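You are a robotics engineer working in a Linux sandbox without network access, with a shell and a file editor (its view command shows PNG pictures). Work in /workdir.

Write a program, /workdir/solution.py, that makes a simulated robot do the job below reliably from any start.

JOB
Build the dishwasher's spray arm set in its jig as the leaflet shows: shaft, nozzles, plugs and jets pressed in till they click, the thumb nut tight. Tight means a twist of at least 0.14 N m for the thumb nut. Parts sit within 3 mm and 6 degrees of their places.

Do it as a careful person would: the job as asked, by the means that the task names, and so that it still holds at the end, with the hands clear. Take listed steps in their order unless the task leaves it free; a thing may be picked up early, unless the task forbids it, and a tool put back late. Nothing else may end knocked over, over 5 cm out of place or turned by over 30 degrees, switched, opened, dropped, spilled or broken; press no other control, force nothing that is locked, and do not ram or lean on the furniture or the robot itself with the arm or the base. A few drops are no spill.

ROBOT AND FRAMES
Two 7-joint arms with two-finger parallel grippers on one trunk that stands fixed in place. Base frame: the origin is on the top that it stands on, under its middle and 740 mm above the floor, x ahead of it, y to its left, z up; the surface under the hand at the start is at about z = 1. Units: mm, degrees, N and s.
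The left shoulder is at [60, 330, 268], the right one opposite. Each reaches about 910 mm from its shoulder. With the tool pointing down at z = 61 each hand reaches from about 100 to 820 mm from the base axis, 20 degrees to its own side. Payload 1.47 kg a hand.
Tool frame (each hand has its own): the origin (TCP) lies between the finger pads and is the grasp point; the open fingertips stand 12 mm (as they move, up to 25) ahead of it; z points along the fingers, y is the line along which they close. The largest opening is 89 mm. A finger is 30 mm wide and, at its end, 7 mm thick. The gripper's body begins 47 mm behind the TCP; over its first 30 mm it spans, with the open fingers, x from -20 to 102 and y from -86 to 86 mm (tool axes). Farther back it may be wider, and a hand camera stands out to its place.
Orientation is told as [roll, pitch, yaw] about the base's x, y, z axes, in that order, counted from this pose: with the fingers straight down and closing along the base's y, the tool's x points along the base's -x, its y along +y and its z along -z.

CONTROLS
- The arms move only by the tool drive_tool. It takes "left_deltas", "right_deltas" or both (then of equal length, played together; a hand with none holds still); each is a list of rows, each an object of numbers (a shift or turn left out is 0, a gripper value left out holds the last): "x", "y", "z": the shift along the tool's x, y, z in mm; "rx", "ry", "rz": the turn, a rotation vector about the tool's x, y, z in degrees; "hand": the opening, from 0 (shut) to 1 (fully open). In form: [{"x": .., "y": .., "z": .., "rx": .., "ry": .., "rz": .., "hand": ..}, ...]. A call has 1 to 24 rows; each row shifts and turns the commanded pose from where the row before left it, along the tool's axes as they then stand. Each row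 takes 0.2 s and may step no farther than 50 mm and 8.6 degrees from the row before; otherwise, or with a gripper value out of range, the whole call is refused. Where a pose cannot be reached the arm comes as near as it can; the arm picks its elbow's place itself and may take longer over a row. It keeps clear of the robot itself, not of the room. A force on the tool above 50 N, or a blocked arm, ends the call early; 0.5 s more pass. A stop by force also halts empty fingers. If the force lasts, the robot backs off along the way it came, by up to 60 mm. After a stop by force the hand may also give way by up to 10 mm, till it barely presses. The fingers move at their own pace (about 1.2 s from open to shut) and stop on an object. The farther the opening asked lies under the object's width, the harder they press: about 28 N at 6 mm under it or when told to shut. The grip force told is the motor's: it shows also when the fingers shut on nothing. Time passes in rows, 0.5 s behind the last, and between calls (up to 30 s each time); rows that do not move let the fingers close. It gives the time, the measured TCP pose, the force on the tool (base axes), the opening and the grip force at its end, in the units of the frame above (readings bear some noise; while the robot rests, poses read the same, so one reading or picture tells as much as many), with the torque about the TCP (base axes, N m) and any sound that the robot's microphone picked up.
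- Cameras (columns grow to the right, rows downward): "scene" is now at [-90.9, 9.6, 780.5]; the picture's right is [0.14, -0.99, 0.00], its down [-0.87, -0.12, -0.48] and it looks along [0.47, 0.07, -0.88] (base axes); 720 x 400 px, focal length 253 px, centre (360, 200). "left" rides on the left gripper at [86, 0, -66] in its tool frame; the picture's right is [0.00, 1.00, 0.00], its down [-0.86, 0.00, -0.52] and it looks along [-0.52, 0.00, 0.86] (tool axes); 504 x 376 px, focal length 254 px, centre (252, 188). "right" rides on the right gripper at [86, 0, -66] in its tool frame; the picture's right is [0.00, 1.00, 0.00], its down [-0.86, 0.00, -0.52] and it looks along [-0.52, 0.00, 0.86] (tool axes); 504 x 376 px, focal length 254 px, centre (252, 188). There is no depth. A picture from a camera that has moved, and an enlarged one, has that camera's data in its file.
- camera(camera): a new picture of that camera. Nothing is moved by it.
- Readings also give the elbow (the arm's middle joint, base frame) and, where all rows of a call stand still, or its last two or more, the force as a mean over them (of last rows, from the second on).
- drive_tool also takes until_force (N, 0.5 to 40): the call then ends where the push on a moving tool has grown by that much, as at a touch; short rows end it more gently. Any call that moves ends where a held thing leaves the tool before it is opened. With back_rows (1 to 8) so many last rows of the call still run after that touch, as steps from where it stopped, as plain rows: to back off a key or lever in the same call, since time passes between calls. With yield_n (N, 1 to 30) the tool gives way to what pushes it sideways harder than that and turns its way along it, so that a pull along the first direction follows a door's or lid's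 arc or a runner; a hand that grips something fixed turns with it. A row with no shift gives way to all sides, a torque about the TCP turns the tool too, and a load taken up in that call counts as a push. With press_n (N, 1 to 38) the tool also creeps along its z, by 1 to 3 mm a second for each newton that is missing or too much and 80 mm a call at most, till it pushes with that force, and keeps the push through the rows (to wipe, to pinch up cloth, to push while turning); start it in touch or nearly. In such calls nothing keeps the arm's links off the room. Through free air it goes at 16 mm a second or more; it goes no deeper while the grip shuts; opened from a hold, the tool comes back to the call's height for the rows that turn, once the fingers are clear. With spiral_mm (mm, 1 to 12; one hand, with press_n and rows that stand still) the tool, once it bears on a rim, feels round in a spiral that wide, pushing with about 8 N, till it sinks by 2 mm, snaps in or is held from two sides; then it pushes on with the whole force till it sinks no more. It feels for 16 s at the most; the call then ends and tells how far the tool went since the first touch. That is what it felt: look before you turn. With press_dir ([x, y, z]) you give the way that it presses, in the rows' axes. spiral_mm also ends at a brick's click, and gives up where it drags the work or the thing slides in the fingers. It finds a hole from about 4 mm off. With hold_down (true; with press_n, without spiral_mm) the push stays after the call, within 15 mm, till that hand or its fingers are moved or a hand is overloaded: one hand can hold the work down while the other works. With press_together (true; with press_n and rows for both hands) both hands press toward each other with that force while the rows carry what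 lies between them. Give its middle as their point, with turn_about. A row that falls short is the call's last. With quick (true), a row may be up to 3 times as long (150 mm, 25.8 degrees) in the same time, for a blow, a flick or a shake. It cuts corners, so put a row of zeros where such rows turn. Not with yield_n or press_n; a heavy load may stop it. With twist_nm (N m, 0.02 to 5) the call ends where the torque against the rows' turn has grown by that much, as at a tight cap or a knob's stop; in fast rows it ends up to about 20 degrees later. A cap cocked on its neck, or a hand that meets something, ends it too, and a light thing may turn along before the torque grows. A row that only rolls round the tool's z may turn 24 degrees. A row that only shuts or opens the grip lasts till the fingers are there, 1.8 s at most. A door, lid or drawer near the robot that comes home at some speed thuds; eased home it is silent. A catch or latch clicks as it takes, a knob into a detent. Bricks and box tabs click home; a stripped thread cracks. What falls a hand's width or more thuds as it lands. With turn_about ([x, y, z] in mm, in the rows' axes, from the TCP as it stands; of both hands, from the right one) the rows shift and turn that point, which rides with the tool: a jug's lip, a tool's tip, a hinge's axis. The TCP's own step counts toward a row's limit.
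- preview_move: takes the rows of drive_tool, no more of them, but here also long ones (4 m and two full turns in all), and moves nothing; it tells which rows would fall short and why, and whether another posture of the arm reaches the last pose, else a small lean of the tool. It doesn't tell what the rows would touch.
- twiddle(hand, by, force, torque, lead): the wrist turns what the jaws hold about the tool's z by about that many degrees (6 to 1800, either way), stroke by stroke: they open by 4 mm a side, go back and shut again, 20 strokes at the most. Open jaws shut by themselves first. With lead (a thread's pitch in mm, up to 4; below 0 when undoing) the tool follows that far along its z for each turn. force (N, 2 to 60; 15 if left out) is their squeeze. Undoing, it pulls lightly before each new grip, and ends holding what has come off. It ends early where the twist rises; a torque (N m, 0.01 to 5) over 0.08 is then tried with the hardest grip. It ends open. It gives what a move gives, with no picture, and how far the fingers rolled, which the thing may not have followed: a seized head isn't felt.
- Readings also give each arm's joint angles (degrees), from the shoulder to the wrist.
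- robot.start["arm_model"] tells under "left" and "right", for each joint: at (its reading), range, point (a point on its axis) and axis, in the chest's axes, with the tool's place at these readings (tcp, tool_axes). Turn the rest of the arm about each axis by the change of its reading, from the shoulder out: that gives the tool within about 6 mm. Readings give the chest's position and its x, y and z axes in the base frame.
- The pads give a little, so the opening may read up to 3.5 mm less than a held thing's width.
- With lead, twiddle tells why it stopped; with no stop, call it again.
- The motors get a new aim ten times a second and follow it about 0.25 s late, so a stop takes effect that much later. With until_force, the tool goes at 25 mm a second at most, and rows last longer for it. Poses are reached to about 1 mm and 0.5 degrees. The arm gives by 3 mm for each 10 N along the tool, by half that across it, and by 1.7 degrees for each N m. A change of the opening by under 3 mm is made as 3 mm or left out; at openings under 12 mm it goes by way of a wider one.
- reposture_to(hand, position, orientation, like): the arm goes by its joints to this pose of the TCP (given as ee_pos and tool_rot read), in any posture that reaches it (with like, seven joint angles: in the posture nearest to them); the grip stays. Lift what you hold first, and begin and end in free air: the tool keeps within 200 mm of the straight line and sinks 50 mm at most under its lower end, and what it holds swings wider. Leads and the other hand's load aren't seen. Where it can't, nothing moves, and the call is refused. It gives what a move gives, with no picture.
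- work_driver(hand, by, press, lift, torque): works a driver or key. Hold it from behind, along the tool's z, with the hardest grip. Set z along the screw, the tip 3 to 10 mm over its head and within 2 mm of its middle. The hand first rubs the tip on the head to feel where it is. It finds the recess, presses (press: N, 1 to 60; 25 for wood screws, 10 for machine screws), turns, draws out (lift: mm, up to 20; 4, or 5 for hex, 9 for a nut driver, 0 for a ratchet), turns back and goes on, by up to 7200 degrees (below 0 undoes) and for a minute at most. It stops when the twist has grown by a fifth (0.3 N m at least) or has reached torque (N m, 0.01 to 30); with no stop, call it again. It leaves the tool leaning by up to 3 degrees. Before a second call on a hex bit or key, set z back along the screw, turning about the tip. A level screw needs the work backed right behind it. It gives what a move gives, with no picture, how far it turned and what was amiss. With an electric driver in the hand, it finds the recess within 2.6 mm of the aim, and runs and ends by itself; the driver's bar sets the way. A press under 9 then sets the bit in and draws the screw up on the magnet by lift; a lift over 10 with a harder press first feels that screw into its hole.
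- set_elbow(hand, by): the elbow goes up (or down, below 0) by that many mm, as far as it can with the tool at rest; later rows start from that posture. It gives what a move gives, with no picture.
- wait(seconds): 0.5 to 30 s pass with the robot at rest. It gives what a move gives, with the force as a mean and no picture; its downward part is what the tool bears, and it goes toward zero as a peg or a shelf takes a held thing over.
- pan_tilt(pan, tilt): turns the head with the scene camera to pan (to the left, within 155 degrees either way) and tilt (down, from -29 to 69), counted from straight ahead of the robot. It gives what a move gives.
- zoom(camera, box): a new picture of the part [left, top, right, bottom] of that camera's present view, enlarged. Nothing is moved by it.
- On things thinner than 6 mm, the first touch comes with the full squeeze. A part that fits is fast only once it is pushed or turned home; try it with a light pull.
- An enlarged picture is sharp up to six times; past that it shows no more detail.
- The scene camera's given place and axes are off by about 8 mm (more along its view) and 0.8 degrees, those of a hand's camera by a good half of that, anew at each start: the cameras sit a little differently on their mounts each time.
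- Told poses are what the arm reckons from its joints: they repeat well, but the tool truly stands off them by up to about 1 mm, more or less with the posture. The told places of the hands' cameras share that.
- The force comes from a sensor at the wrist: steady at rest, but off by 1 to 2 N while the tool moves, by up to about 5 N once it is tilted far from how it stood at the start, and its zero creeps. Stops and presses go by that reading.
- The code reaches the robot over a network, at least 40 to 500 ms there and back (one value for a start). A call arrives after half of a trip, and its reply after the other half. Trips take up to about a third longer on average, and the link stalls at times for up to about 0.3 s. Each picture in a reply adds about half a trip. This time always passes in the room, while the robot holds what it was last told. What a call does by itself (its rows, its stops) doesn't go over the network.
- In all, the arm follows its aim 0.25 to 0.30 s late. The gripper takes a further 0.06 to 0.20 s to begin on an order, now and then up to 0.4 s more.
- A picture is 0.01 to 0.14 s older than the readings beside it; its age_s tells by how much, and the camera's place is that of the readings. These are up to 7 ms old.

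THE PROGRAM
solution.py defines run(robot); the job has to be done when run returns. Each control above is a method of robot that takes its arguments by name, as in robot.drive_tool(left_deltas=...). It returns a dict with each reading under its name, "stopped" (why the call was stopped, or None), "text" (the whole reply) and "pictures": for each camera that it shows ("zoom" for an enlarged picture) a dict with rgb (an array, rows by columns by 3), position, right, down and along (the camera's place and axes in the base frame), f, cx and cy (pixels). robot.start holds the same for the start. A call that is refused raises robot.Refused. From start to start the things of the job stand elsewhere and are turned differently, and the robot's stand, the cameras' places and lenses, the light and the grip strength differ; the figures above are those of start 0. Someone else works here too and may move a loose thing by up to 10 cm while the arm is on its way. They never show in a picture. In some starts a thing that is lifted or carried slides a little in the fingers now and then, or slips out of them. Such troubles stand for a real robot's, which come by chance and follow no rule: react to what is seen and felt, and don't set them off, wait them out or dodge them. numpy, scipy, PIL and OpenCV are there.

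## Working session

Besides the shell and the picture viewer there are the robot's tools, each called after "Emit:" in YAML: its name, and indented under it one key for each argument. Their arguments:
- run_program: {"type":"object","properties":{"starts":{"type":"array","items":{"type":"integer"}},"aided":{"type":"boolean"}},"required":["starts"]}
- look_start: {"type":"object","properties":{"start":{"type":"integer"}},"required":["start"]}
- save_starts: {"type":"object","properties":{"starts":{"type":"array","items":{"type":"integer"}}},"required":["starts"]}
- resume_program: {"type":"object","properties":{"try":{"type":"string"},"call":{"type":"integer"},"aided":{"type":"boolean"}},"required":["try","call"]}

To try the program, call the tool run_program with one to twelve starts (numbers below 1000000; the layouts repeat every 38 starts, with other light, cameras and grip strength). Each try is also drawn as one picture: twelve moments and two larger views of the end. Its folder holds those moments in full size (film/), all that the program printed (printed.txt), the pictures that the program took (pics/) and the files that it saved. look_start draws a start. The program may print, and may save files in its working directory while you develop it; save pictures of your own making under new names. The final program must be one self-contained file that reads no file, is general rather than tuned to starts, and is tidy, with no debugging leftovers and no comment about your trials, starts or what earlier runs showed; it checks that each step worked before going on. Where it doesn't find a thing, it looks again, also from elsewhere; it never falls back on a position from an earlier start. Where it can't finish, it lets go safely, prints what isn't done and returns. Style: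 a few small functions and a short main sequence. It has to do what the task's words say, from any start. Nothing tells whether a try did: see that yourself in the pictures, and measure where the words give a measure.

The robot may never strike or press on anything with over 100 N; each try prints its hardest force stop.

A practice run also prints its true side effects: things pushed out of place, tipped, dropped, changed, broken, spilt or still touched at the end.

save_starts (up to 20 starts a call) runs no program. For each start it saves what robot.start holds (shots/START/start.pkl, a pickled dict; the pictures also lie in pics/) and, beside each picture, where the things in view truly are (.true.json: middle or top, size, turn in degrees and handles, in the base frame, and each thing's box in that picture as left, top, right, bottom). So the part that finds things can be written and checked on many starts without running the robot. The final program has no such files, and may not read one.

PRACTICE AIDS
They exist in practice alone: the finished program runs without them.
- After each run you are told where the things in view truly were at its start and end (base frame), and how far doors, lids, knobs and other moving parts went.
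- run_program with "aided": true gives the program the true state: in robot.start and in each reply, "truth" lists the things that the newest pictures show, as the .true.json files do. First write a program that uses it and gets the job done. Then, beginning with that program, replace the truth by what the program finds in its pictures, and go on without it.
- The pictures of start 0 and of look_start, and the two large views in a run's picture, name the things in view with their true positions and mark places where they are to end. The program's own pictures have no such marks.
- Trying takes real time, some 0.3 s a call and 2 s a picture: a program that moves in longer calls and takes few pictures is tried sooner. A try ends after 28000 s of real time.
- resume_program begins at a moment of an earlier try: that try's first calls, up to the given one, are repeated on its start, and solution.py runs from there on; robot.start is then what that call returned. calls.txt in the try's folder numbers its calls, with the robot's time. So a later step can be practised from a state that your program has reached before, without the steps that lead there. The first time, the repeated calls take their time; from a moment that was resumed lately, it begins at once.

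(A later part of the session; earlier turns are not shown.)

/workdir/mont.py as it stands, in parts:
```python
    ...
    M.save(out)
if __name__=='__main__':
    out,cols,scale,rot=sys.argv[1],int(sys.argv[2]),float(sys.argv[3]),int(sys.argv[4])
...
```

View /tmp/m.png

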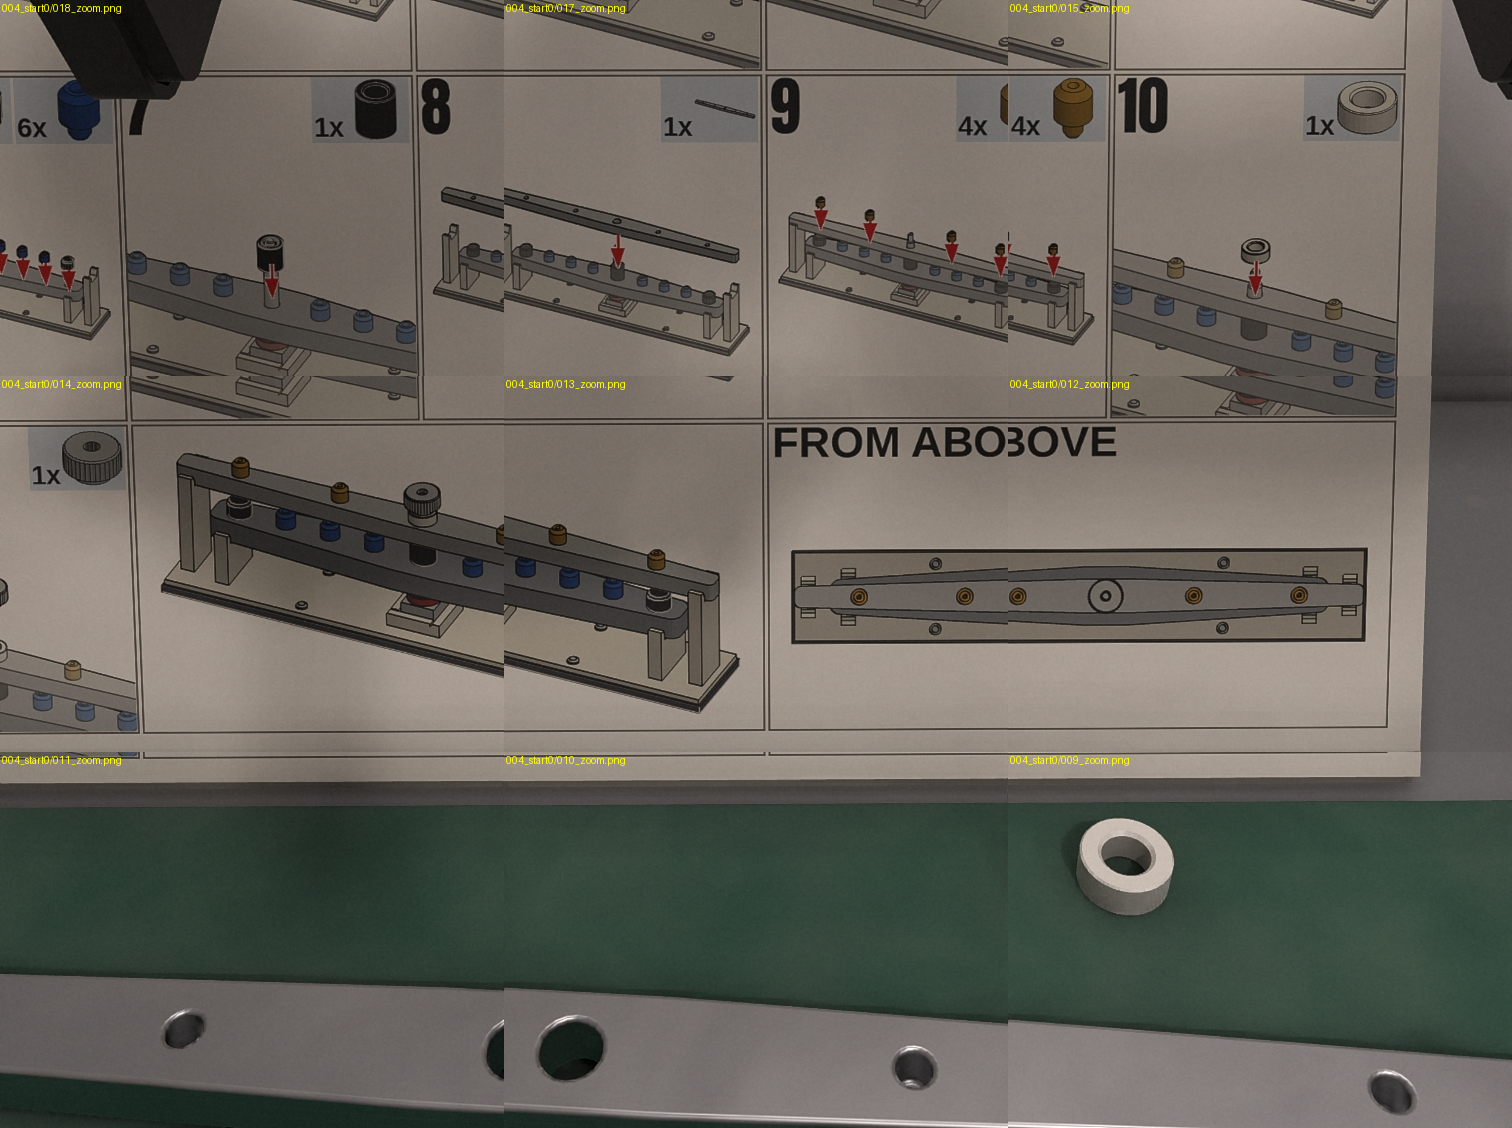

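View /tmp/m2.png

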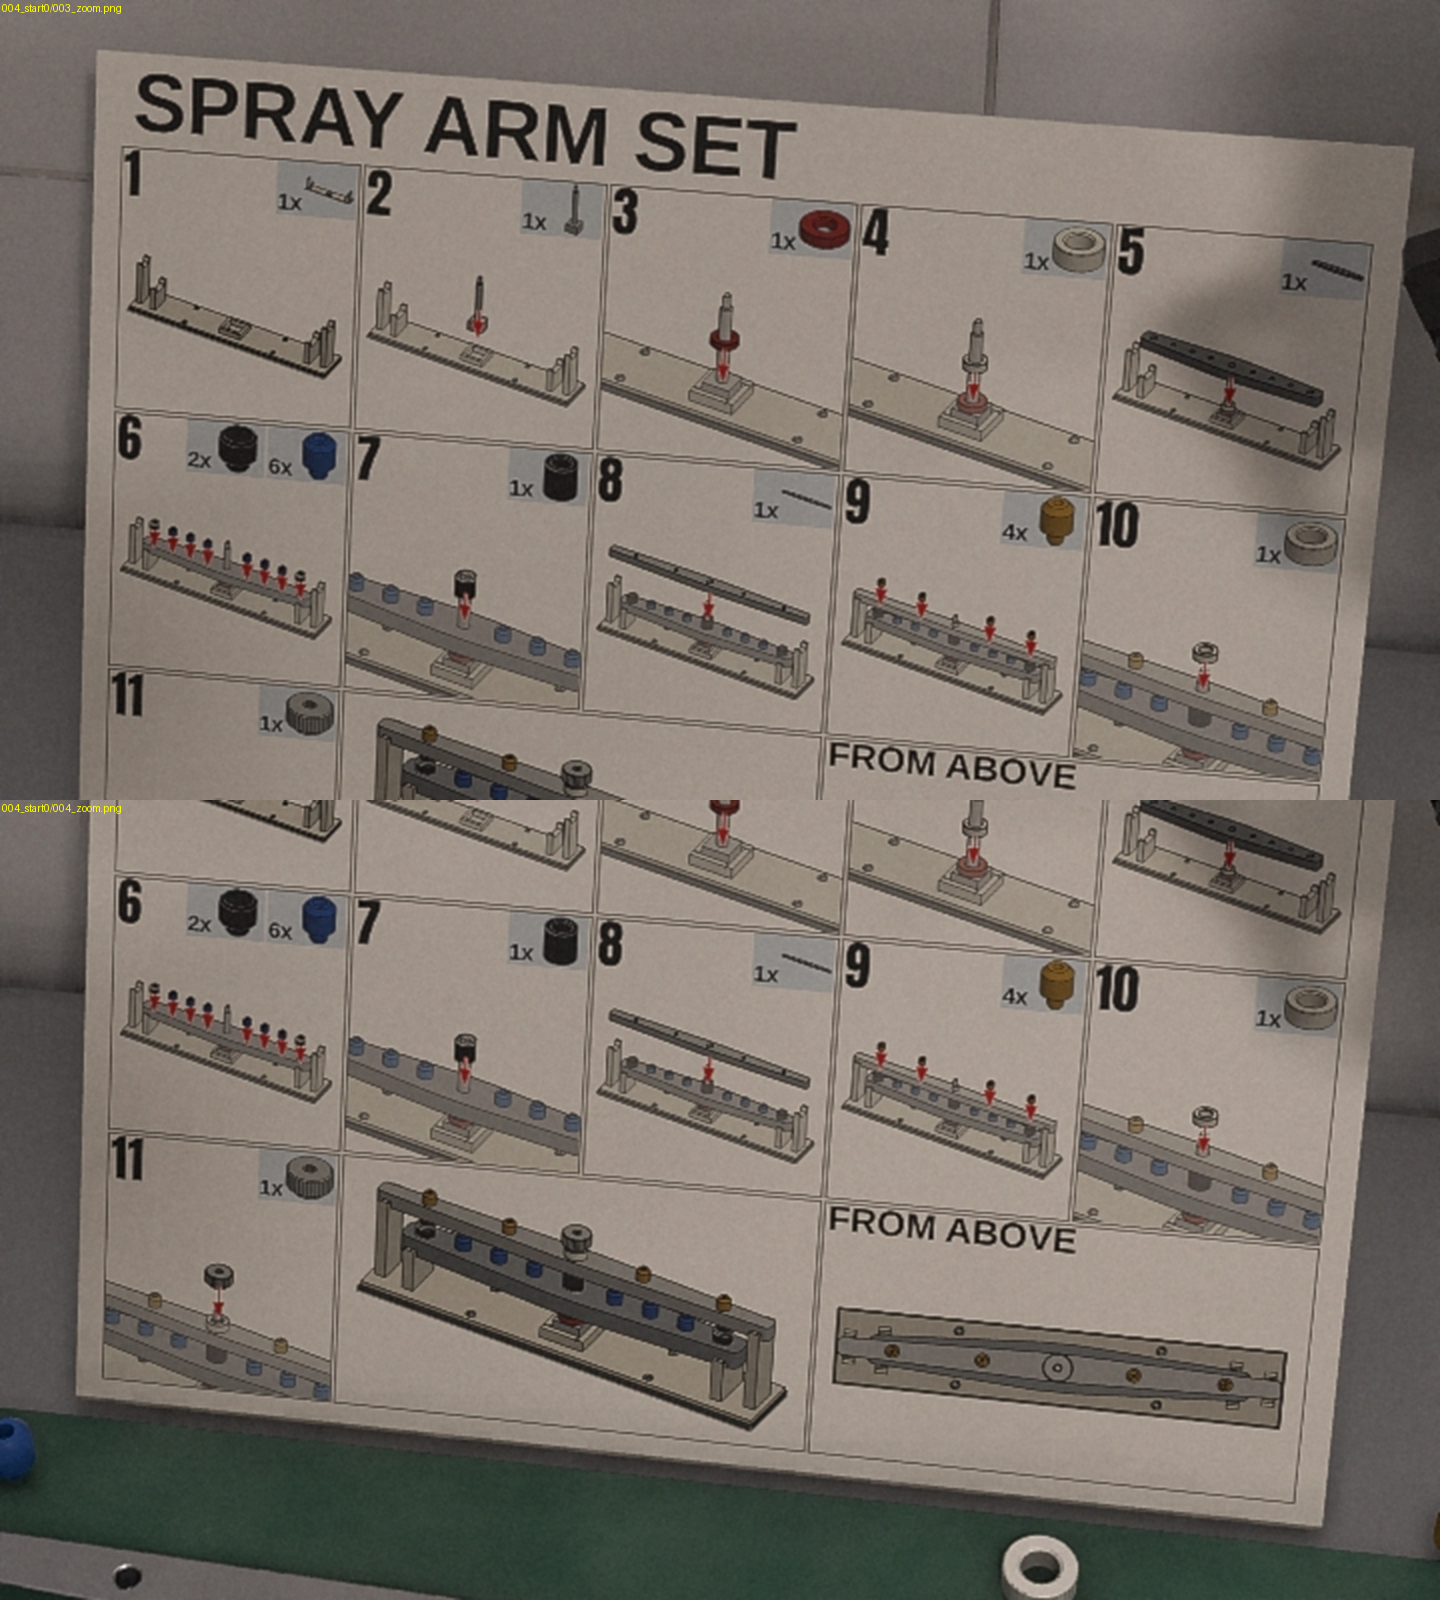

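```bash
cd /workdir; cat > topview.py <<'E'
import pickle, numpy as np, cv2, json,sys
def top(p,z=2,x0=-50,x1=750,y0=-700,y1=700,s=0.45):
    W=int((y1-y0)*s);H=int((x1-x0)*s)
    u,v=np.meshgrid(np.arange(W),np.arange(H))
    P=np.stack([x1-v/s,y1-u/s,np.full(u.shape,z)],-1)-p['position']
    d=P@p['along']
    mx=(P@p['right'])/d*p['f']+p['cx'];my=(P@p['down'])/d*p['f']+p['cy']
    return cv2.remap(p['rgb'],(mx-.5).astype('f4'),(my-.5).astype('f4'),cv2.INTER_CUBIC)
if __name__=='__main__':
  for part in range(4):
    ims=[]
    for s in range(part*12,min(38,part*12+12)):
        d=pickle.load(open(f'shots/{s}/start.pkl','rb'))
        im=top(d['pictures']['scene']).copy()
        cv2.putText(im,str(s),(5,20),0,0.7,(255,255,0),2)
        ims.append(im)
    while len(ims)%3: ims.append(ims[0]*0)
    M=np.vstack([np.hstack(ims[i:i+3]) for i in range(0,len(ims),3)])
    cv2.imwrite(f'/tmp/top{part}.png',M[...,::-1])
E
python3 topview.py; python3 - <<'E'
import json,pickle,collections
import numpy as np
A=collections.defaultdict(list)
for s in range(38):
    d=pickle.load(open(f'/workdir/shots/{s}/start.pkl','rb'))
    t=json.load(open(f'/workdir/shots/{s}/pics/000_scene.true.json'))['things']
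    print(s,d['left_ee_pos'],d['right_ee_pos'],d['left_tool_rot'],d['right_tool_rot'],d['head pan, tilt'],d['chest position'],[d['pictures'][c]['f'] for c in d['pictures']],d['pictures']['scene']['position'], d['left_joint angles'][-1], d['right_joint angles'][-1])
    for x in t: A[x['name']].append(x['centre']+x['size']+[x['yaw'],x['tilt']])
for k,v in A.items():
    v=np.array(v);print(k,len(v),v.min(0),v.max(0))
E
```

```text
0 [371.1, 276.5, 339.3] [495.4, -23.5, 310.6] [0.0, 0.0, 0.0] [0.0, 0.0, 0.1] [8.0, 61.6] [0.0, 0.0, 267.9] [252.7, 254.3, 254.3] [-90.9   9.6 780.5] -144.2 -141.7
1 [411.5, 491.6, 331.3] [390.7, 32.1, 298.8] [0.0, -0.1, 0.0] [0.1, -0.1, 0.1] [23.3, 62.1] [-0.0, -0.2, 268.0] [314.0, 254.3, 254.3] [-96.5  27.3 779.9] 142.4 -132.3
2 [68.7, 730.5, 347.7] [387.9, 52.6, 284.6] [0.0, 0.0, 0.0] [0.0, 0.0, 0.1] [28.5, 60.3] [-0.1, -0.1, 268.2] [303.6, 254.3, 254.3] [-93.5  36.1 774.8] 91.6 -130.3
3 [425.1, 183.6, 311.6] [406.6, -221.5, 259.8] [-0.1, 0.0, 0.1] [0.0, -0.1, 0.1] [2.4, 63.3] [-0.1, 0.0, 267.9] [322.3, 254.3, 254.3] [-92.6   2.7 778.4] -154.0 -137.9
4 [365.4, 428.3, 306.8] [462.8, -5.3, 316.2] [0.0, 0.0, 0.0] [0.0, 0.0, 0.0] [10.2, 60.1] [0.1, -0.1, 268.0] [258.2, 254.3, 254.3] [-89.4  12.7 782.4] 149.0 -139.7Traceback (most recent call last):
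  File "<stdin>", line 7, in <module>
KeyError: 'head pan, tilt'
```

View /tmp/top0.png

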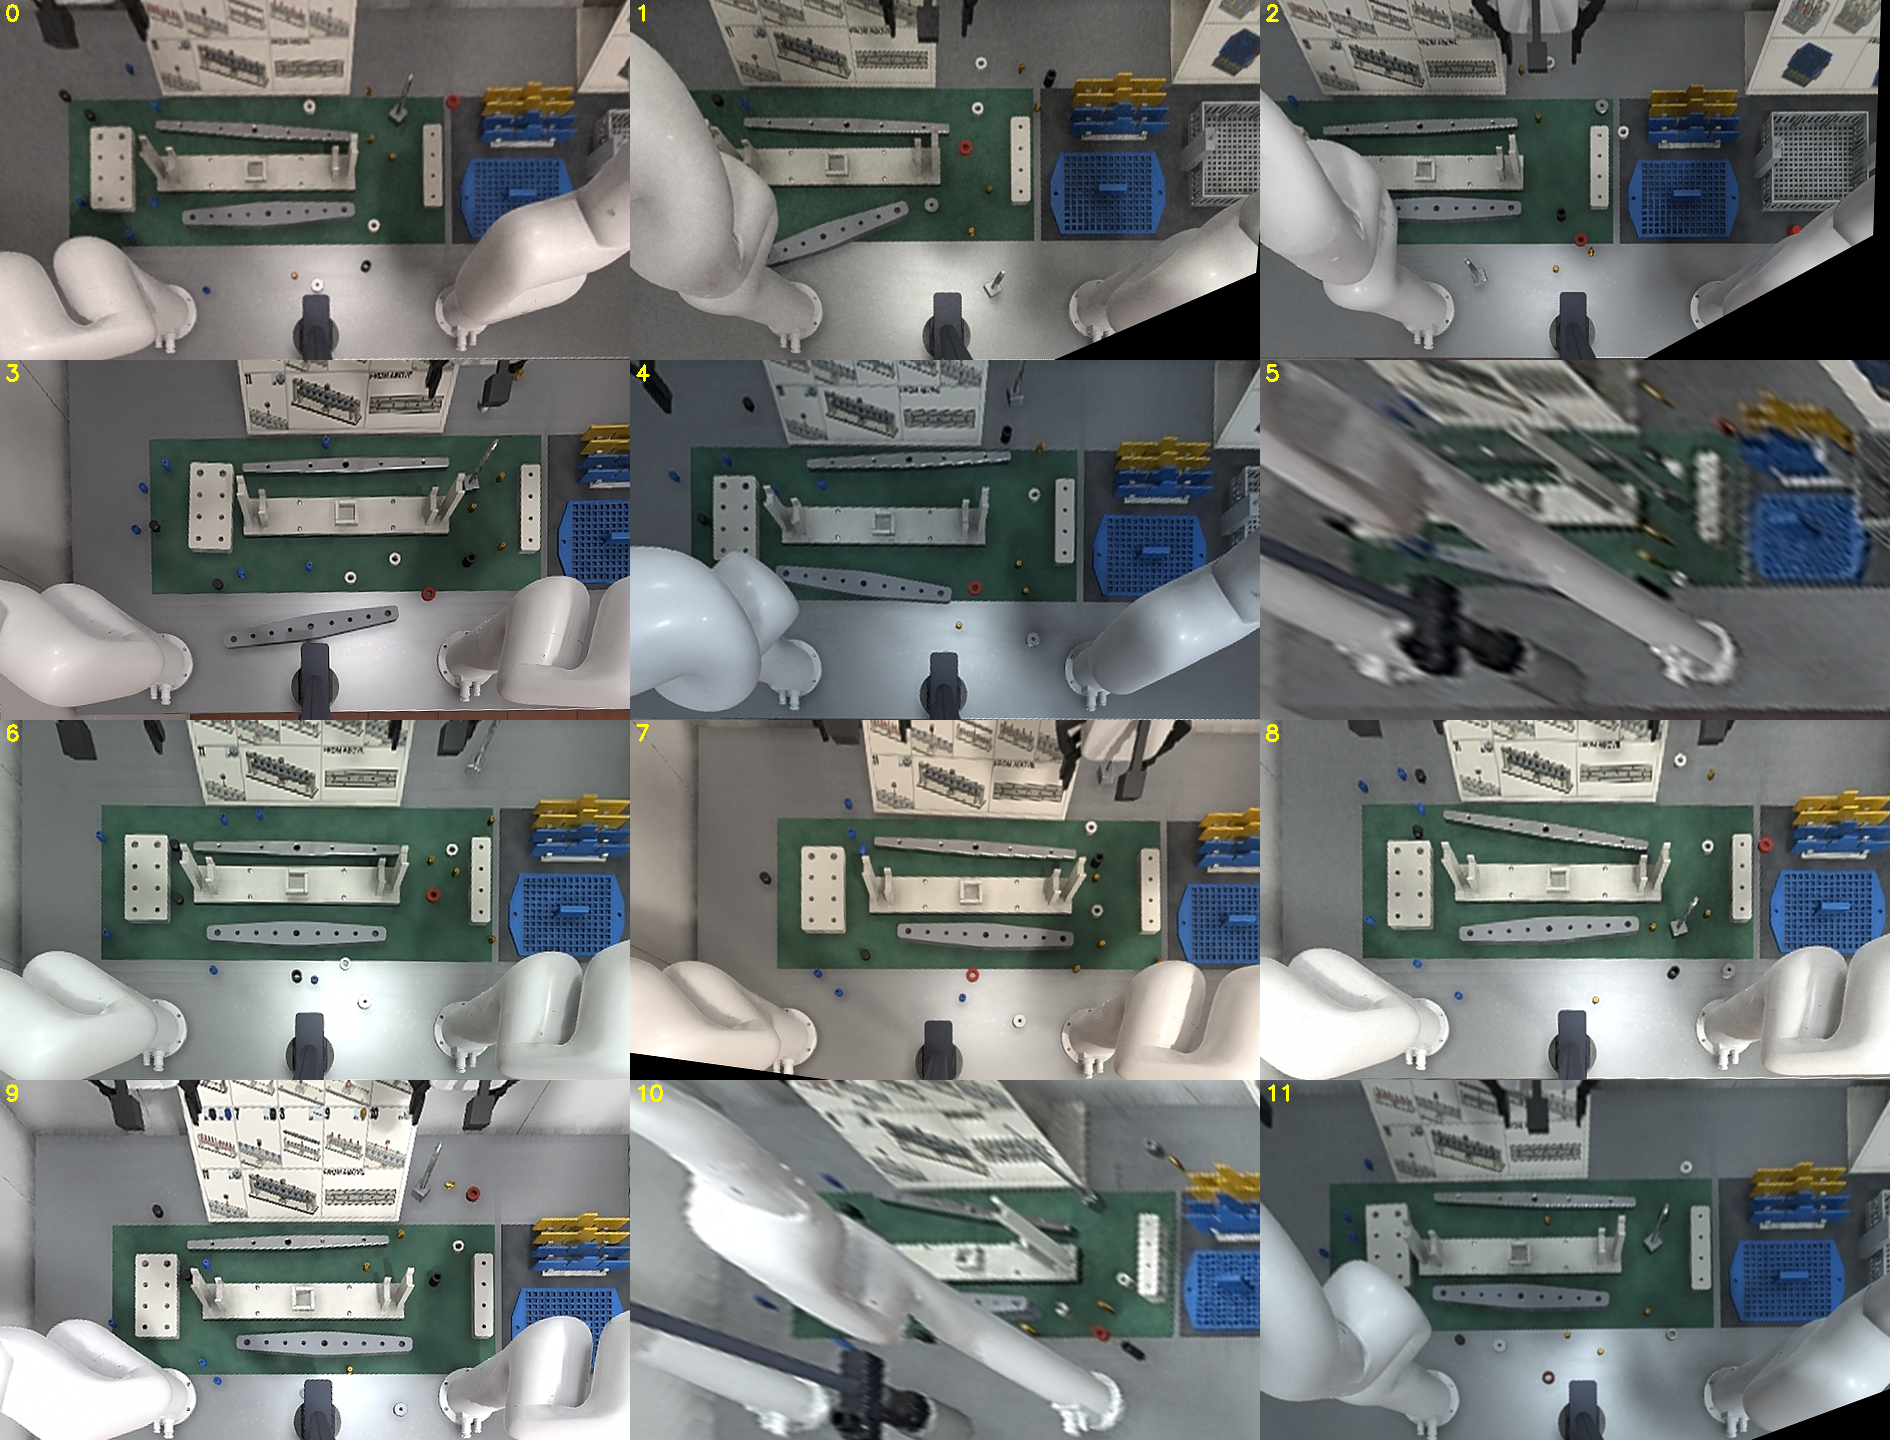

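```bash
cd /workdir; python3 - <<'E'
import json,pickle,collections
import numpy as np
np.set_printoptions(suppress=True,linewidth=200)
A=collections.defaultdict(list)
for s in range(38):
    d=pickle.load(open(f'/workdir/shots/{s}/start.pkl','rb'))
    t=json.load(open(f'/workdir/shots/{s}/pics/000_scene.true.json'))['things']
    print(s,d['left_ee_pos'],d['right_ee_pos'],d.get('head pan, tilt'),[d['pictures'][c]['f'] for c in d['pictures']],d['pictures']['scene']['position'],d['pictures']['scene']['rgb'].shape[:2], np.round(d['left_joint angles']), np.round(d['right_joint angles']))
    for x in t:
        A[x['name']].append(x['centre']+x['size']+[x['yaw'],x['tilt']])
        if x['tilt']: print('    ',x)
for k,v in A.items():
    v=np.array(v);print(k,len(v),v.min(0),v.max(0))
E
```

```text
0 [371.1, 276.5, 339.3] [495.4, -23.5, 310.6] [8.0, 61.6] [252.7, 254.3, 254.3] [-90.9   9.6 780.5] (400, 720) [  64.  -43.  -36.  126.  -24.   91. -144.] [  14.   11.   24.   90.   -5.   79. -142.]
1 [411.5, 491.6, 331.3] [390.7, 32.1, 298.8] [23.3, 62.1] [314.0, 254.3, 254.3] [-96.5  27.3 779.9] (400, 720) [-70. -23.  37. 118.  14.  82. 142.] [  43.    2.    4.  103.   -0.   75. -132.]
     {'name': 'wash nozzle', 'centre': [441.0, 676.0, 11.0], 'size': [16.0, 16.0, 22.0], 'yaw': 137.0, 'tilt': 129, 'foot_top_z': [-4.0, 27.0]}
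2 [68.7, 730.5, 347.7] [387.9, 52.6, 284.6] [28.5, 60.3] [303.6, 254.3, 254.3] [-93.5  36.1 774.8] (400, 720) [-87. -15.  -2. 113.  -0.  82.  92.] [  44.    5.    5.  102.   -0.   73. -130.]
     {'name': 'flush plug', 'centre': [297.0, 619.0, 13.0], 'size': [21.0, 21.0, 22.0], 'yaw': 63.0, 'tilt': 180, 'foot_top_z': [2.0, 24.0]}
     {'name': 'wash nozzle', 'centre': [348.0, 794.0, 8.0], 'size': [16.0, 16.0, 22.0], 'yaw': 173.0, 'tilt': 90, 'foot_top_z': [-2.0, 17.0]}
     {'name': 'rinse jet', 'centre': [191.0, -44.0, 7.0], 'size': [14.0, 14.0, 21.0], 'yaw': -100.0, 'tilt': 90, 'foot_top_z': [-1.0, 15.0], 'box': [434, 272, 440, 280]}
3 [425.1, 183.6, 311.6] [406.6, -221.5, 259.8] [2.4, 63.3] [322.3, 254.3, 254.3] [-92.6   2.7 778.4] (400, 720) [  39.  -17.  -15.  120.   -4.   76. -154.] [  78.  -36.  -49.  132.  -27.   76. -138.]
     {'name': 'seal ring', 'centre': [204.0, -248.0, 5.0], 'size': [29.0, 28.0, 8.0], 'yaw': 75.0, 'tilt': 5, 'foot_top_z': [0.0, 11.0], 'box': [457, 221, 469, 233]}
     {'name': 'wash nozzle', 'centre': [248.0, 157.0, 10.0], 'size': [16.0, 16.0, 22.0], 'yaw': -68.0, 'tilt': 90, 'foot_top_z': [0.0, 19.0], 'box': [301, 201, 309, 210]}
4 [365.4, 428.3, 306.8] [462.8, -5.3, 316.2] [10.2, 60.1] [258.2, 254.3, 254.3] [-89.4  12.7 782.4] (400, 720) [-48. -34.  23. 132.  13.  80. 149.] [  26.    8.   14.   93.   -2.   79. -140.]
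5 [427.7, 176.6, 303.2] [421.7, -190.0, 315.8] None [549.5, 254.3, 254.3] [-1492.1 -2910.3  1123.3] (400, 720) [  39.  -16.  -15.  121.   -4.   75. -154.] [  82.  -30.  -48.  120.  -22.   82. -139.]
     {'name': 'seal ring', 'centre': [549.0, -376.0, 5.0], 'size': [29.0, 28.0, 8.0], 'yaw': -56.0, 'tilt': 6, 'foot_top_z': [-1.0, 12.0]}
     {'name': 'wash nozzle', 'centre': [579.0, 287.0, 11.0], 'size': [16.0, 16.0, 22.0], 'yaw': -31.0, 'tilt': 180, 'foot_top_z': [0.0, 22.0]}
6 [390.6, 248.6, 302.9] [430.3, -169.8, 268.7] [-1.0, 59.3] [299.6, 254.3, 254.3] [-87.2  -1.4 783.3] (400, 720) [  35.  -29.  -17.  130.   -8.   77. -158.] [  83.  -24.  -51.  124.  -19.   72. -140.]
     {'name': 'bearing bush', 'centre': [203.0, -75.0, 6.0], 'size': [24.0, 23.0, 10.0], 'yaw': -127.0, 'tilt': 6, 'foot_top_z': [0.0, 13.0], 'box': [377, 247, 386, 257]}
7 [381.7, 86.1, 350.4] [396.3, -239.9, 269.5] [-7.8, 58.5] [327.7, 254.3, 254.3] [-86.9 -10.1 784.5] (400, 720) [  48.  -14.   -9.  112.   -2.   83. -141.] [  75.  -40.  -47.  133.  -29.   79. -138.]
     {'name': 'wash nozzle', 'centre': [469.0, 166.0, 10.0], 'size': [16.0, 16.0, 22.0], 'yaw': 70.0, 'tilt': 90, 'foot_top_z': [0.0, 19.0], 'box': [263, 185, 270, 193]}
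8 [405.5, 222.6, 307.0] [432.9, -164.1, 273.0] [1.9, 61.1] [267.0, 254.3, 254.3] [-89.6   2.2 781.1] (400, 720) [  37.  -24.  -16.  126.   -7.   77. -156.] [  83.  -23.  -51.  123.  -18.   73. -140.]
     {'name': 'flush plug', 'centre': [475.0, 330.0, 12.0], 'size': [21.0, 21.0, 22.0], 'yaw': 88.0, 'tilt': 90, 'foot_top_z': [-2.0, 27.0], 'box': [267, 155, 274, 163]}
9 [404.1, 224.9, 292.0] [423.6, -186.5, 272.7] [13.7, 67.5] [307.7, 254.3, 254.3] [-100.2   14.5  773.7] (400, 720) [  37.  -24.  -17.  129.   -7.   75. -156.] [  81.  -28.  -50.  126.  -22.   74. -139.]
     {'name': 'rinse jet', 'centre': [529.0, -292.0, 7.0], 'size': [14.0, 14.0, 21.0], 'yaw': -7.0, 'tilt': 90, 'foot_top_z': [-3.0, 17.0], 'box': [507, 133, 516, 138]}
10 [376.0, 109.6, 315.2] [407.1, -220.2, 264.5] None [549.5, 254.3, 254.3] [ -983.4 -2091.   1126.9] (400, 720) [  45.  -18.   -8.  121.   -3.   77. -143.] [  78.  -36.  -49.  131.  -27.   76. -138.]
11 [406.4, 495.7, 296.7] [387.4, 59.6, 309.8] [20.1, 60.9] [270.4, 254.3, 254.3] [-93.6  24.3 781.4] (400, 720) [-50. -20.  21. 124.   7.  75. 148.] [  46.    6.    4.   96.   -0.   78. -130.]
12 [461.1, 38.4, 226.9] [348.4, -304.4, 339.0] None [549.5, 254.3, 254.3] [ -605.8 -1944.1   677.2] (400, 720) [  17.    6.   20.  111.   -2.   64. -142.] [  72.  -56.  -38.  129.  -31.   99. -138.]
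13 [390.8, 248.2, 345.3] [383.0, -83.3, 354.9] [0.2, 62.3] [301.6, 254.3, 254.3] [-91.2   0.2 779.6] (400, 720) [  73.  -39.  -40.  122.  -24.   90. -141.] [  44.  -14.   -5.  111.   -1.   83. -141.]
     {'name': 'bearing bush', 'centre': [416.0, -406.0, 7.0], 'size': [24.0, 23.0, 10.0], 'yaw': 74.0, 'tilt': 8, 'foot_top_z': [0.0, 14.0], 'box': [494, 170, 503, 179]}
     {'name': 'wash nozzle', 'centre': [511.0, 345.0, 8.0], 'size': [16.0, 16.0, 22.0], 'yaw': 89.0, 'tilt': 90, 'foot_top_z': [-3.0, 19.0], 'box': [254, 147, 260, 154]}
14 [338.6, 196.4, 348.4] [372.8, -120.0, 321.8] [10.6, 61.5] [257.8, 254.3, 254.3] [-91.3  12.8 780.6] (400, 720) [  52.  -35.  -18.  127.  -10.   87. -143.] [  63.  -22.  -24.  121.   -9.   79. -138.]
     {'name': 'seal ring', 'centre': [198.0, -177.0, 5.0], 'size': [29.0, 28.0, 8.0], 'yaw': 36.0, 'tilt': 4, 'foot_top_z': [0.0, 10.0], 'box': [431, 241, 441, 251]}
     {'name': 'wash arm', 'centre': [192.0, 183.0, 11.0], 'size': [380.0, 50.0, 20.0], 'yaw': 80.0, 'tilt': 2, 'foot_top_z': [0.0, 23.0], 'box': [270, 205, 381, 251]}
     {'name': 'arm shaft', 'centre': [563.0, -345.0, 63.0], 'size': [30.0, 30.0, 123.0], 'yaw': -163.0, 'tilt': 5, 'foot_top_z': [0.0, 125.0], 'box': [480, 139, 500, 167]}
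15 [370.5, 277.7, 341.0] [390.5, -31.1, 327.4] None [380.9, 254.3, 254.3] [ -389.9 -1781.4   306.6] (400, 720) [  49.  -37.  -27.  127.  -16.   87. -153.] [  38.   -7.    4.  108.    0.   79. -138.]
     {'name': 'flush plug', 'centre': [344.0, 334.0, 13.0], 'size': [21.0, 21.0, 22.0], 'yaw': 177.0, 'tilt': 180, 'foot_top_z': [2.0, 24.0]}
     {'name': 'wash nozzle', 'centre': [400.0, 491.0, 10.0], 'size': [16.0, 16.0, 22.0], 'yaw': 180.0, 'tilt': 90, 'foot_top_z': [-1.0, 21.0]}
16 [459.4, 55.1, 254.5] [438.0, -349.5, 266.0] None [549.5, 254.3, 254.3] [ -300.8 -1914.6   398. ] (400, 720) [  26.    2.    9.  110.   -0.   68. -145.] [  68.  -40.  -56.  128.  -33.   80. -154.]
17 [406.4, 345.7, 264.1] [462.1, 6.9, 312.4] [23.5, 62.1] [241.8, 254.3, 254.3] [-96.7  27.6 779.9] (400, 720) [-46. -32.  36. 134.  19.  73. 160.] [  30.    9.   11.   92.   -2.   79. -139.]
     {'name': 'spacer sleeve', 'centre': [157.0, 43.0, 14.0], 'size': [22.0, 21.0, 24.0], 'yaw': 76.0, 'tilt': 9, 'foot_top_z': [0.0, 27.0], 'box': [386, 242, 393, 250]}
18 [371.9, 275.5, 339.0] [386.2, -64.5, 332.9] [23.7, 63.3] [264.0, 254.3, 254.3] [-98.1  27.1 778.5] (400, 720) [  66.  -44.  -37.  126.  -24.   91. -143.] [  38.  -11.    1.  112.    0.   80. -141.]
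     {'name': 'flush plug', 'centre': [172.0, 393.0, 11.0], 'size': [21.0, 21.0, 22.0], 'yaw': 125.0, 'tilt': 180, 'foot_top_z': [0.0, 22.0], 'box': [290, 194, 296, 202]}
19 [390.4, 474.4, 345.4] [462.4, 16.2, 328.9] [28.3, 60.4] [327.9, 254.3, 254.3] [-97.1  33.8 782. ] (400, 720) [-36. -23.  10. 120.   4.  83. 153.] [  32.   11.   10.   88.   -2.   82. -138.]
20 [442.0, 136.6, 265.0] [407.3, -218.0, 257.6] None [549.5, 254.3, 254.3] [ -386.9 -1940.5   580.6] (400, 720) [  40.   -9.  -12.  121.   -2.   68. -151.] [  78.  -36.  -49.  132.  -27.   75. -138.]
21 [369.4, 127.3, 304.3] [387.0, -253.2, 348.7] [-0.6, 61.8] [259.8, 254.3, 254.3] [-90.5  -0.8 780.2] (400, 720) [  61.  -23.  -23.  125.   -9.   77. -138.] [  75.  -42.  -41.  122.  -26.   92. -139.]
22 [388.7, 46.0, 337.0] [491.8, -353.4, 284.8] None [549.5, 254.3, 254.3] [-1969.9 -1215.1  1119.9] (400, 720) [  32.   -9.    8.  108.    1.   80. -140.] [-78. -24.  64. 116.  22.  76. 158.]
23 [384.2, 75.9, 327.6] [377.2, -267.7, 322.3] None [549.5, 254.3, 254.3] [ -974.7 -1939.9   603.5] (400, 720) [  40.  -13.   -2.  114.   -0.   79. -142.] [  72.  -46.  -41.  128.  -28.   90. -139.]
24 [380.8, 89.9, 289.9] [403.7, -226.2, 320.1] [-0.2, 61.9] [245.2, 254.3, 254.3] [-90.6  -0.2 780.2] (400, 720) [  49.  -15.  -10.  122.   -3.   73. -141.] [  77.  -37.  -44.  123.  -25.   85. -139.]
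     {'name': 'rinse jet', 'centre': [426.0, -400.0, 7.0], 'size': [14.0, 14.0, 21.0], 'yaw': 63.0, 'tilt': 67, 'foot_top_z': [-4.0, 19.0]}
25 [379.0, 495.9, 355.7] [384.6, 73.1, 345.0] [13.8, 62.2] [263.7, 254.3, 254.3] [-93.   16.5 779.7] (400, 720) [-49. -24.  17. 118.   7.  85. 146.] [  47.    8.    4.   88.   -1.   84. -128.]
26 [376.7, 108.0, 326.7] [342.0, -191.5, 355.0] [13.0, 63.6] [242.0, 254.3, 254.3] [-94.6  15.1 778.2] (400, 720) [  44.  -18.   -8.  119.   -2.   79. -143.] [  63.  -36.  -25.  124.  -15.   89. -138.]
     {'name': 'wash arm', 'centre': [175.0, 30.0, 11.0], 'size': [380.0, 50.0, 20.0], 'yaw': -81.0, 'tilt': 1, 'foot_top_z': [0.0, 22.0], 'box': [315, 223, 431, 241]}
27 [385.0, 72.6, 330.0] [361.8, -288.2, 318.5] [-2.3, 61.6] [308.7, 254.3, 254.3] [-90.3  -2.8 780.5] (400, 720) [  47.  -13.   -7.  113.   -2.   79. -140.] [  70.  -51.  -40.  131.  -30.   92. -139.]
     {'name': 'bearing bush', 'centre': [209.0, -141.0, 7.0], 'size': [24.0, 23.0, 10.0], 'yaw': -9.0, 'tilt': 8, 'foot_top_z': [0.0, 14.0], 'box': [401, 234, 410, 243]}
     {'name': 'flush plug', 'centre': [426.0, 247.0, 13.0], 'size': [21.0, 21.0, 22.0], 'yaw': 11.0, 'tilt': 180, 'foot_top_z': [2.0, 24.0], 'box': [264, 170, 271, 178]}
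28 [460.9, 43.4, 265.8] [379.8, -264.1, 335.2] None [387.8, 254.3, 254.3] [ -296.7 -1889.3   344.6] (400, 720) [  26.    3.   10.  107.   -1.   70. -144.] [  73.  -45.  -41.  125.  -27.   92. -139.]
29 [343.4, 188.9, 337.3] [382.8, -82.4, 355.9] [16.1, 66.0] [281.8, 254.3, 254.3] [-98.8  17.7 775.3] (400, 720) [  63.  -36.  -26.  127.  -15.   86. -137.] [  44.  -14.   -6.  110.   -1.   83. -141.]
     {'name': 'wash arm', 'centre': [144.0, -8.0, 12.0], 'size': [380.0, 50.0, 20.0], 'yaw': 109.0, 'tilt': 1, 'foot_top_z': [0.0, 24.0], 'box': [326, 228, 468, 249]}
30 [445.4, 126.3, 256.6] [345.6, -183.1, 345.2] [3.7, 62.5] [277.0, 254.3, 254.3] [-91.6   4.5 779.4] (400, 720) [  40.   -8.  -12.  120.   -2.   67. -151.] [  61.  -34.  -24.  125.  -14.   87. -138.]
31 [374.7, 323.3, 342.9] [381.7, -87.9, 316.3] [0.4, 63.7] [243.0, 254.3, 254.3] [-93.1   0.4 778. ] (400, 720) [  61.  -46.  -38.  125.  -26.   93. -149.] [  46.  -15.   -8.  118.   -2.   77. -141.]
32 [68.7, 730.2, 347.4] [386.9, 60.5, 285.4] [24.7, 58.9] [317.9, 254.3, 254.3] [-93.4  30.6 783.8] (400, 720) [-87. -15.  -2. 113.  -0.  82.  92.] [  46.    6.    4.  100.   -0.   74. -130.]
     {'name': 'bearing bush', 'centre': [203.0, 285.0, 6.0], 'size': [24.0, 23.0, 10.0], 'yaw': 129.0, 'tilt': 6, 'foot_top_z': [0.0, 13.0], 'box': [320, 223, 329, 233]}
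33 [68.0, 730.5, 301.7] [389.4, 38.3, 336.3] [34.1, 62.1] [302.2, 254.3, 254.3] [-102.8   38.8  779.9] (400, 720) [-87. -15.  -2. 121.  -0.  75.  92.] [  43.    3.    5.   96.   -0.   81. -132.]
34 [385.0, 73.5, 316.0] [445.3, -331.1, 287.4] [-13.1, 60.7] [241.7, 254.3, 254.3] [-90.8 -16.1 781.7] (400, 720) [  40.  -13.   -1.  116.   -0.   77. -141.] [  66.  -34.  -52.  124.  -27.   79. -156.]
35 [68.2, 730.5, 357.4] [387.0, 59.2, 280.2] [35.2, 60.3] [313.6, 254.3, 254.3] [-101.6   41.2  782.1] (400, 720) [-87. -15.  -1. 111.  -0.  84.  92.] [  46.    6.    4.  101.   -0.   73. -130.]
36 [68.2, 730.8, 260.8] [462.6, 12.6, 346.7] [33.1, 62.0] [249.9, 254.3, 254.3] [-102.1   37.8  780. ] (400, 720) [-87. -14.  -2. 126.  -0.  68.  92.] [  31.   10.   11.   85.   -2.   85. -138.]
     {'name': 'wash arm', 'centre': [203.0, 379.0, 12.0], 'size': [380.0, 50.0, 20.0], 'yaw': 90.0, 'tilt': 4, 'foot_top_z': [0.0, 23.0], 'box': [313, 185, 369, 224]}
37 [478.5, 111.4, 269.2] [424.8, -183.4, 259.7] None [549.5, 254.3, 254.3] [ -672.  -2597.9   587.7] (400, 720) [  22.   -1.    5.  111.    0.   70. -152.] [  82.  -27.  -51.  127.  -22.   72. -139.]
seal ring 35 [ 104. -437.    4.   29.   28.    8. -170.    0.] [635. 106.   6.  29.  28.   8. 180.   6.]
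bearing bush 66 [  81. -516.    5.   24.   23.   10. -173.    0.] [675. 303.   7.  24.  23.  10. 174.   8.]
spacer sleeve 35 [ 108. -424.   12.   22.   21.   24. -167.    0.] [674. 230.  14.  22.  21.  24. 169.   9.]
wash arm 37 [ 131. -112.   10.  380.   50.   20.  -97.    0.] [284. 443.  12. 380.  50.  20. 109.   4.]
rinse arm 38 [ 396. -140.   10.  440.   29.   16. -100.    0.] [516. 464.  10. 440.  29.  16.  92.   0.]
arm shaft 38 [ 106. -475.   62.   30.   30.  123. -176.    0.] [655. 301.  64.  30.  30. 123. 178.   5.]
flush plug 66 [ 125.   48.   11.   21.   21.   22. -180.    0.] [627. 866.  13.  21.  21.  22. 177. 180.]
wash nozzle 164 [  85.  -84.    8.   16.   16.   22. -180.    0.] [622. 812.  21.  16.  16.  22. 180. 180.]
rinse jet 82 [  34. -514.    7.   14.   14.   21. -174.    0.] [635. 188.  13.  14.  14.  21. 178.  90.]
thumb nut 13 [  89. -461.    9.   30.   30.   17. -125.    0.] [633. 175.  11.  30.  30.  17. 171.   0.]
nozzle holder 8 [379. 250.  10.  90. 180.  16. -90.   0.] [392. 450.  10.  90. 180.  16. -88.   0.]
leaflet 9 [641. -83. 133. 420. 193. 265. -92.   0.] [650. 130. 133. 420. 193. 265. -89.   0.]
spray arm jig 9 [369. -70.  55. 444.  80. 105. -90.   0.] [370.  80.  55. 444.  80. 105. -90.   0.]
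jet holder 5 [ 379. -462.   10.   40.  180.   16.  -90.    0.] [ 380. -362.   10.   40.  180.   16.  -90.    0.]
cross divider 1 [ 499. -667.   30.  186.    4.   46.  -90.    0.] [ 499. -667.   30.  186.    4.   46.  -90.    0.]
```

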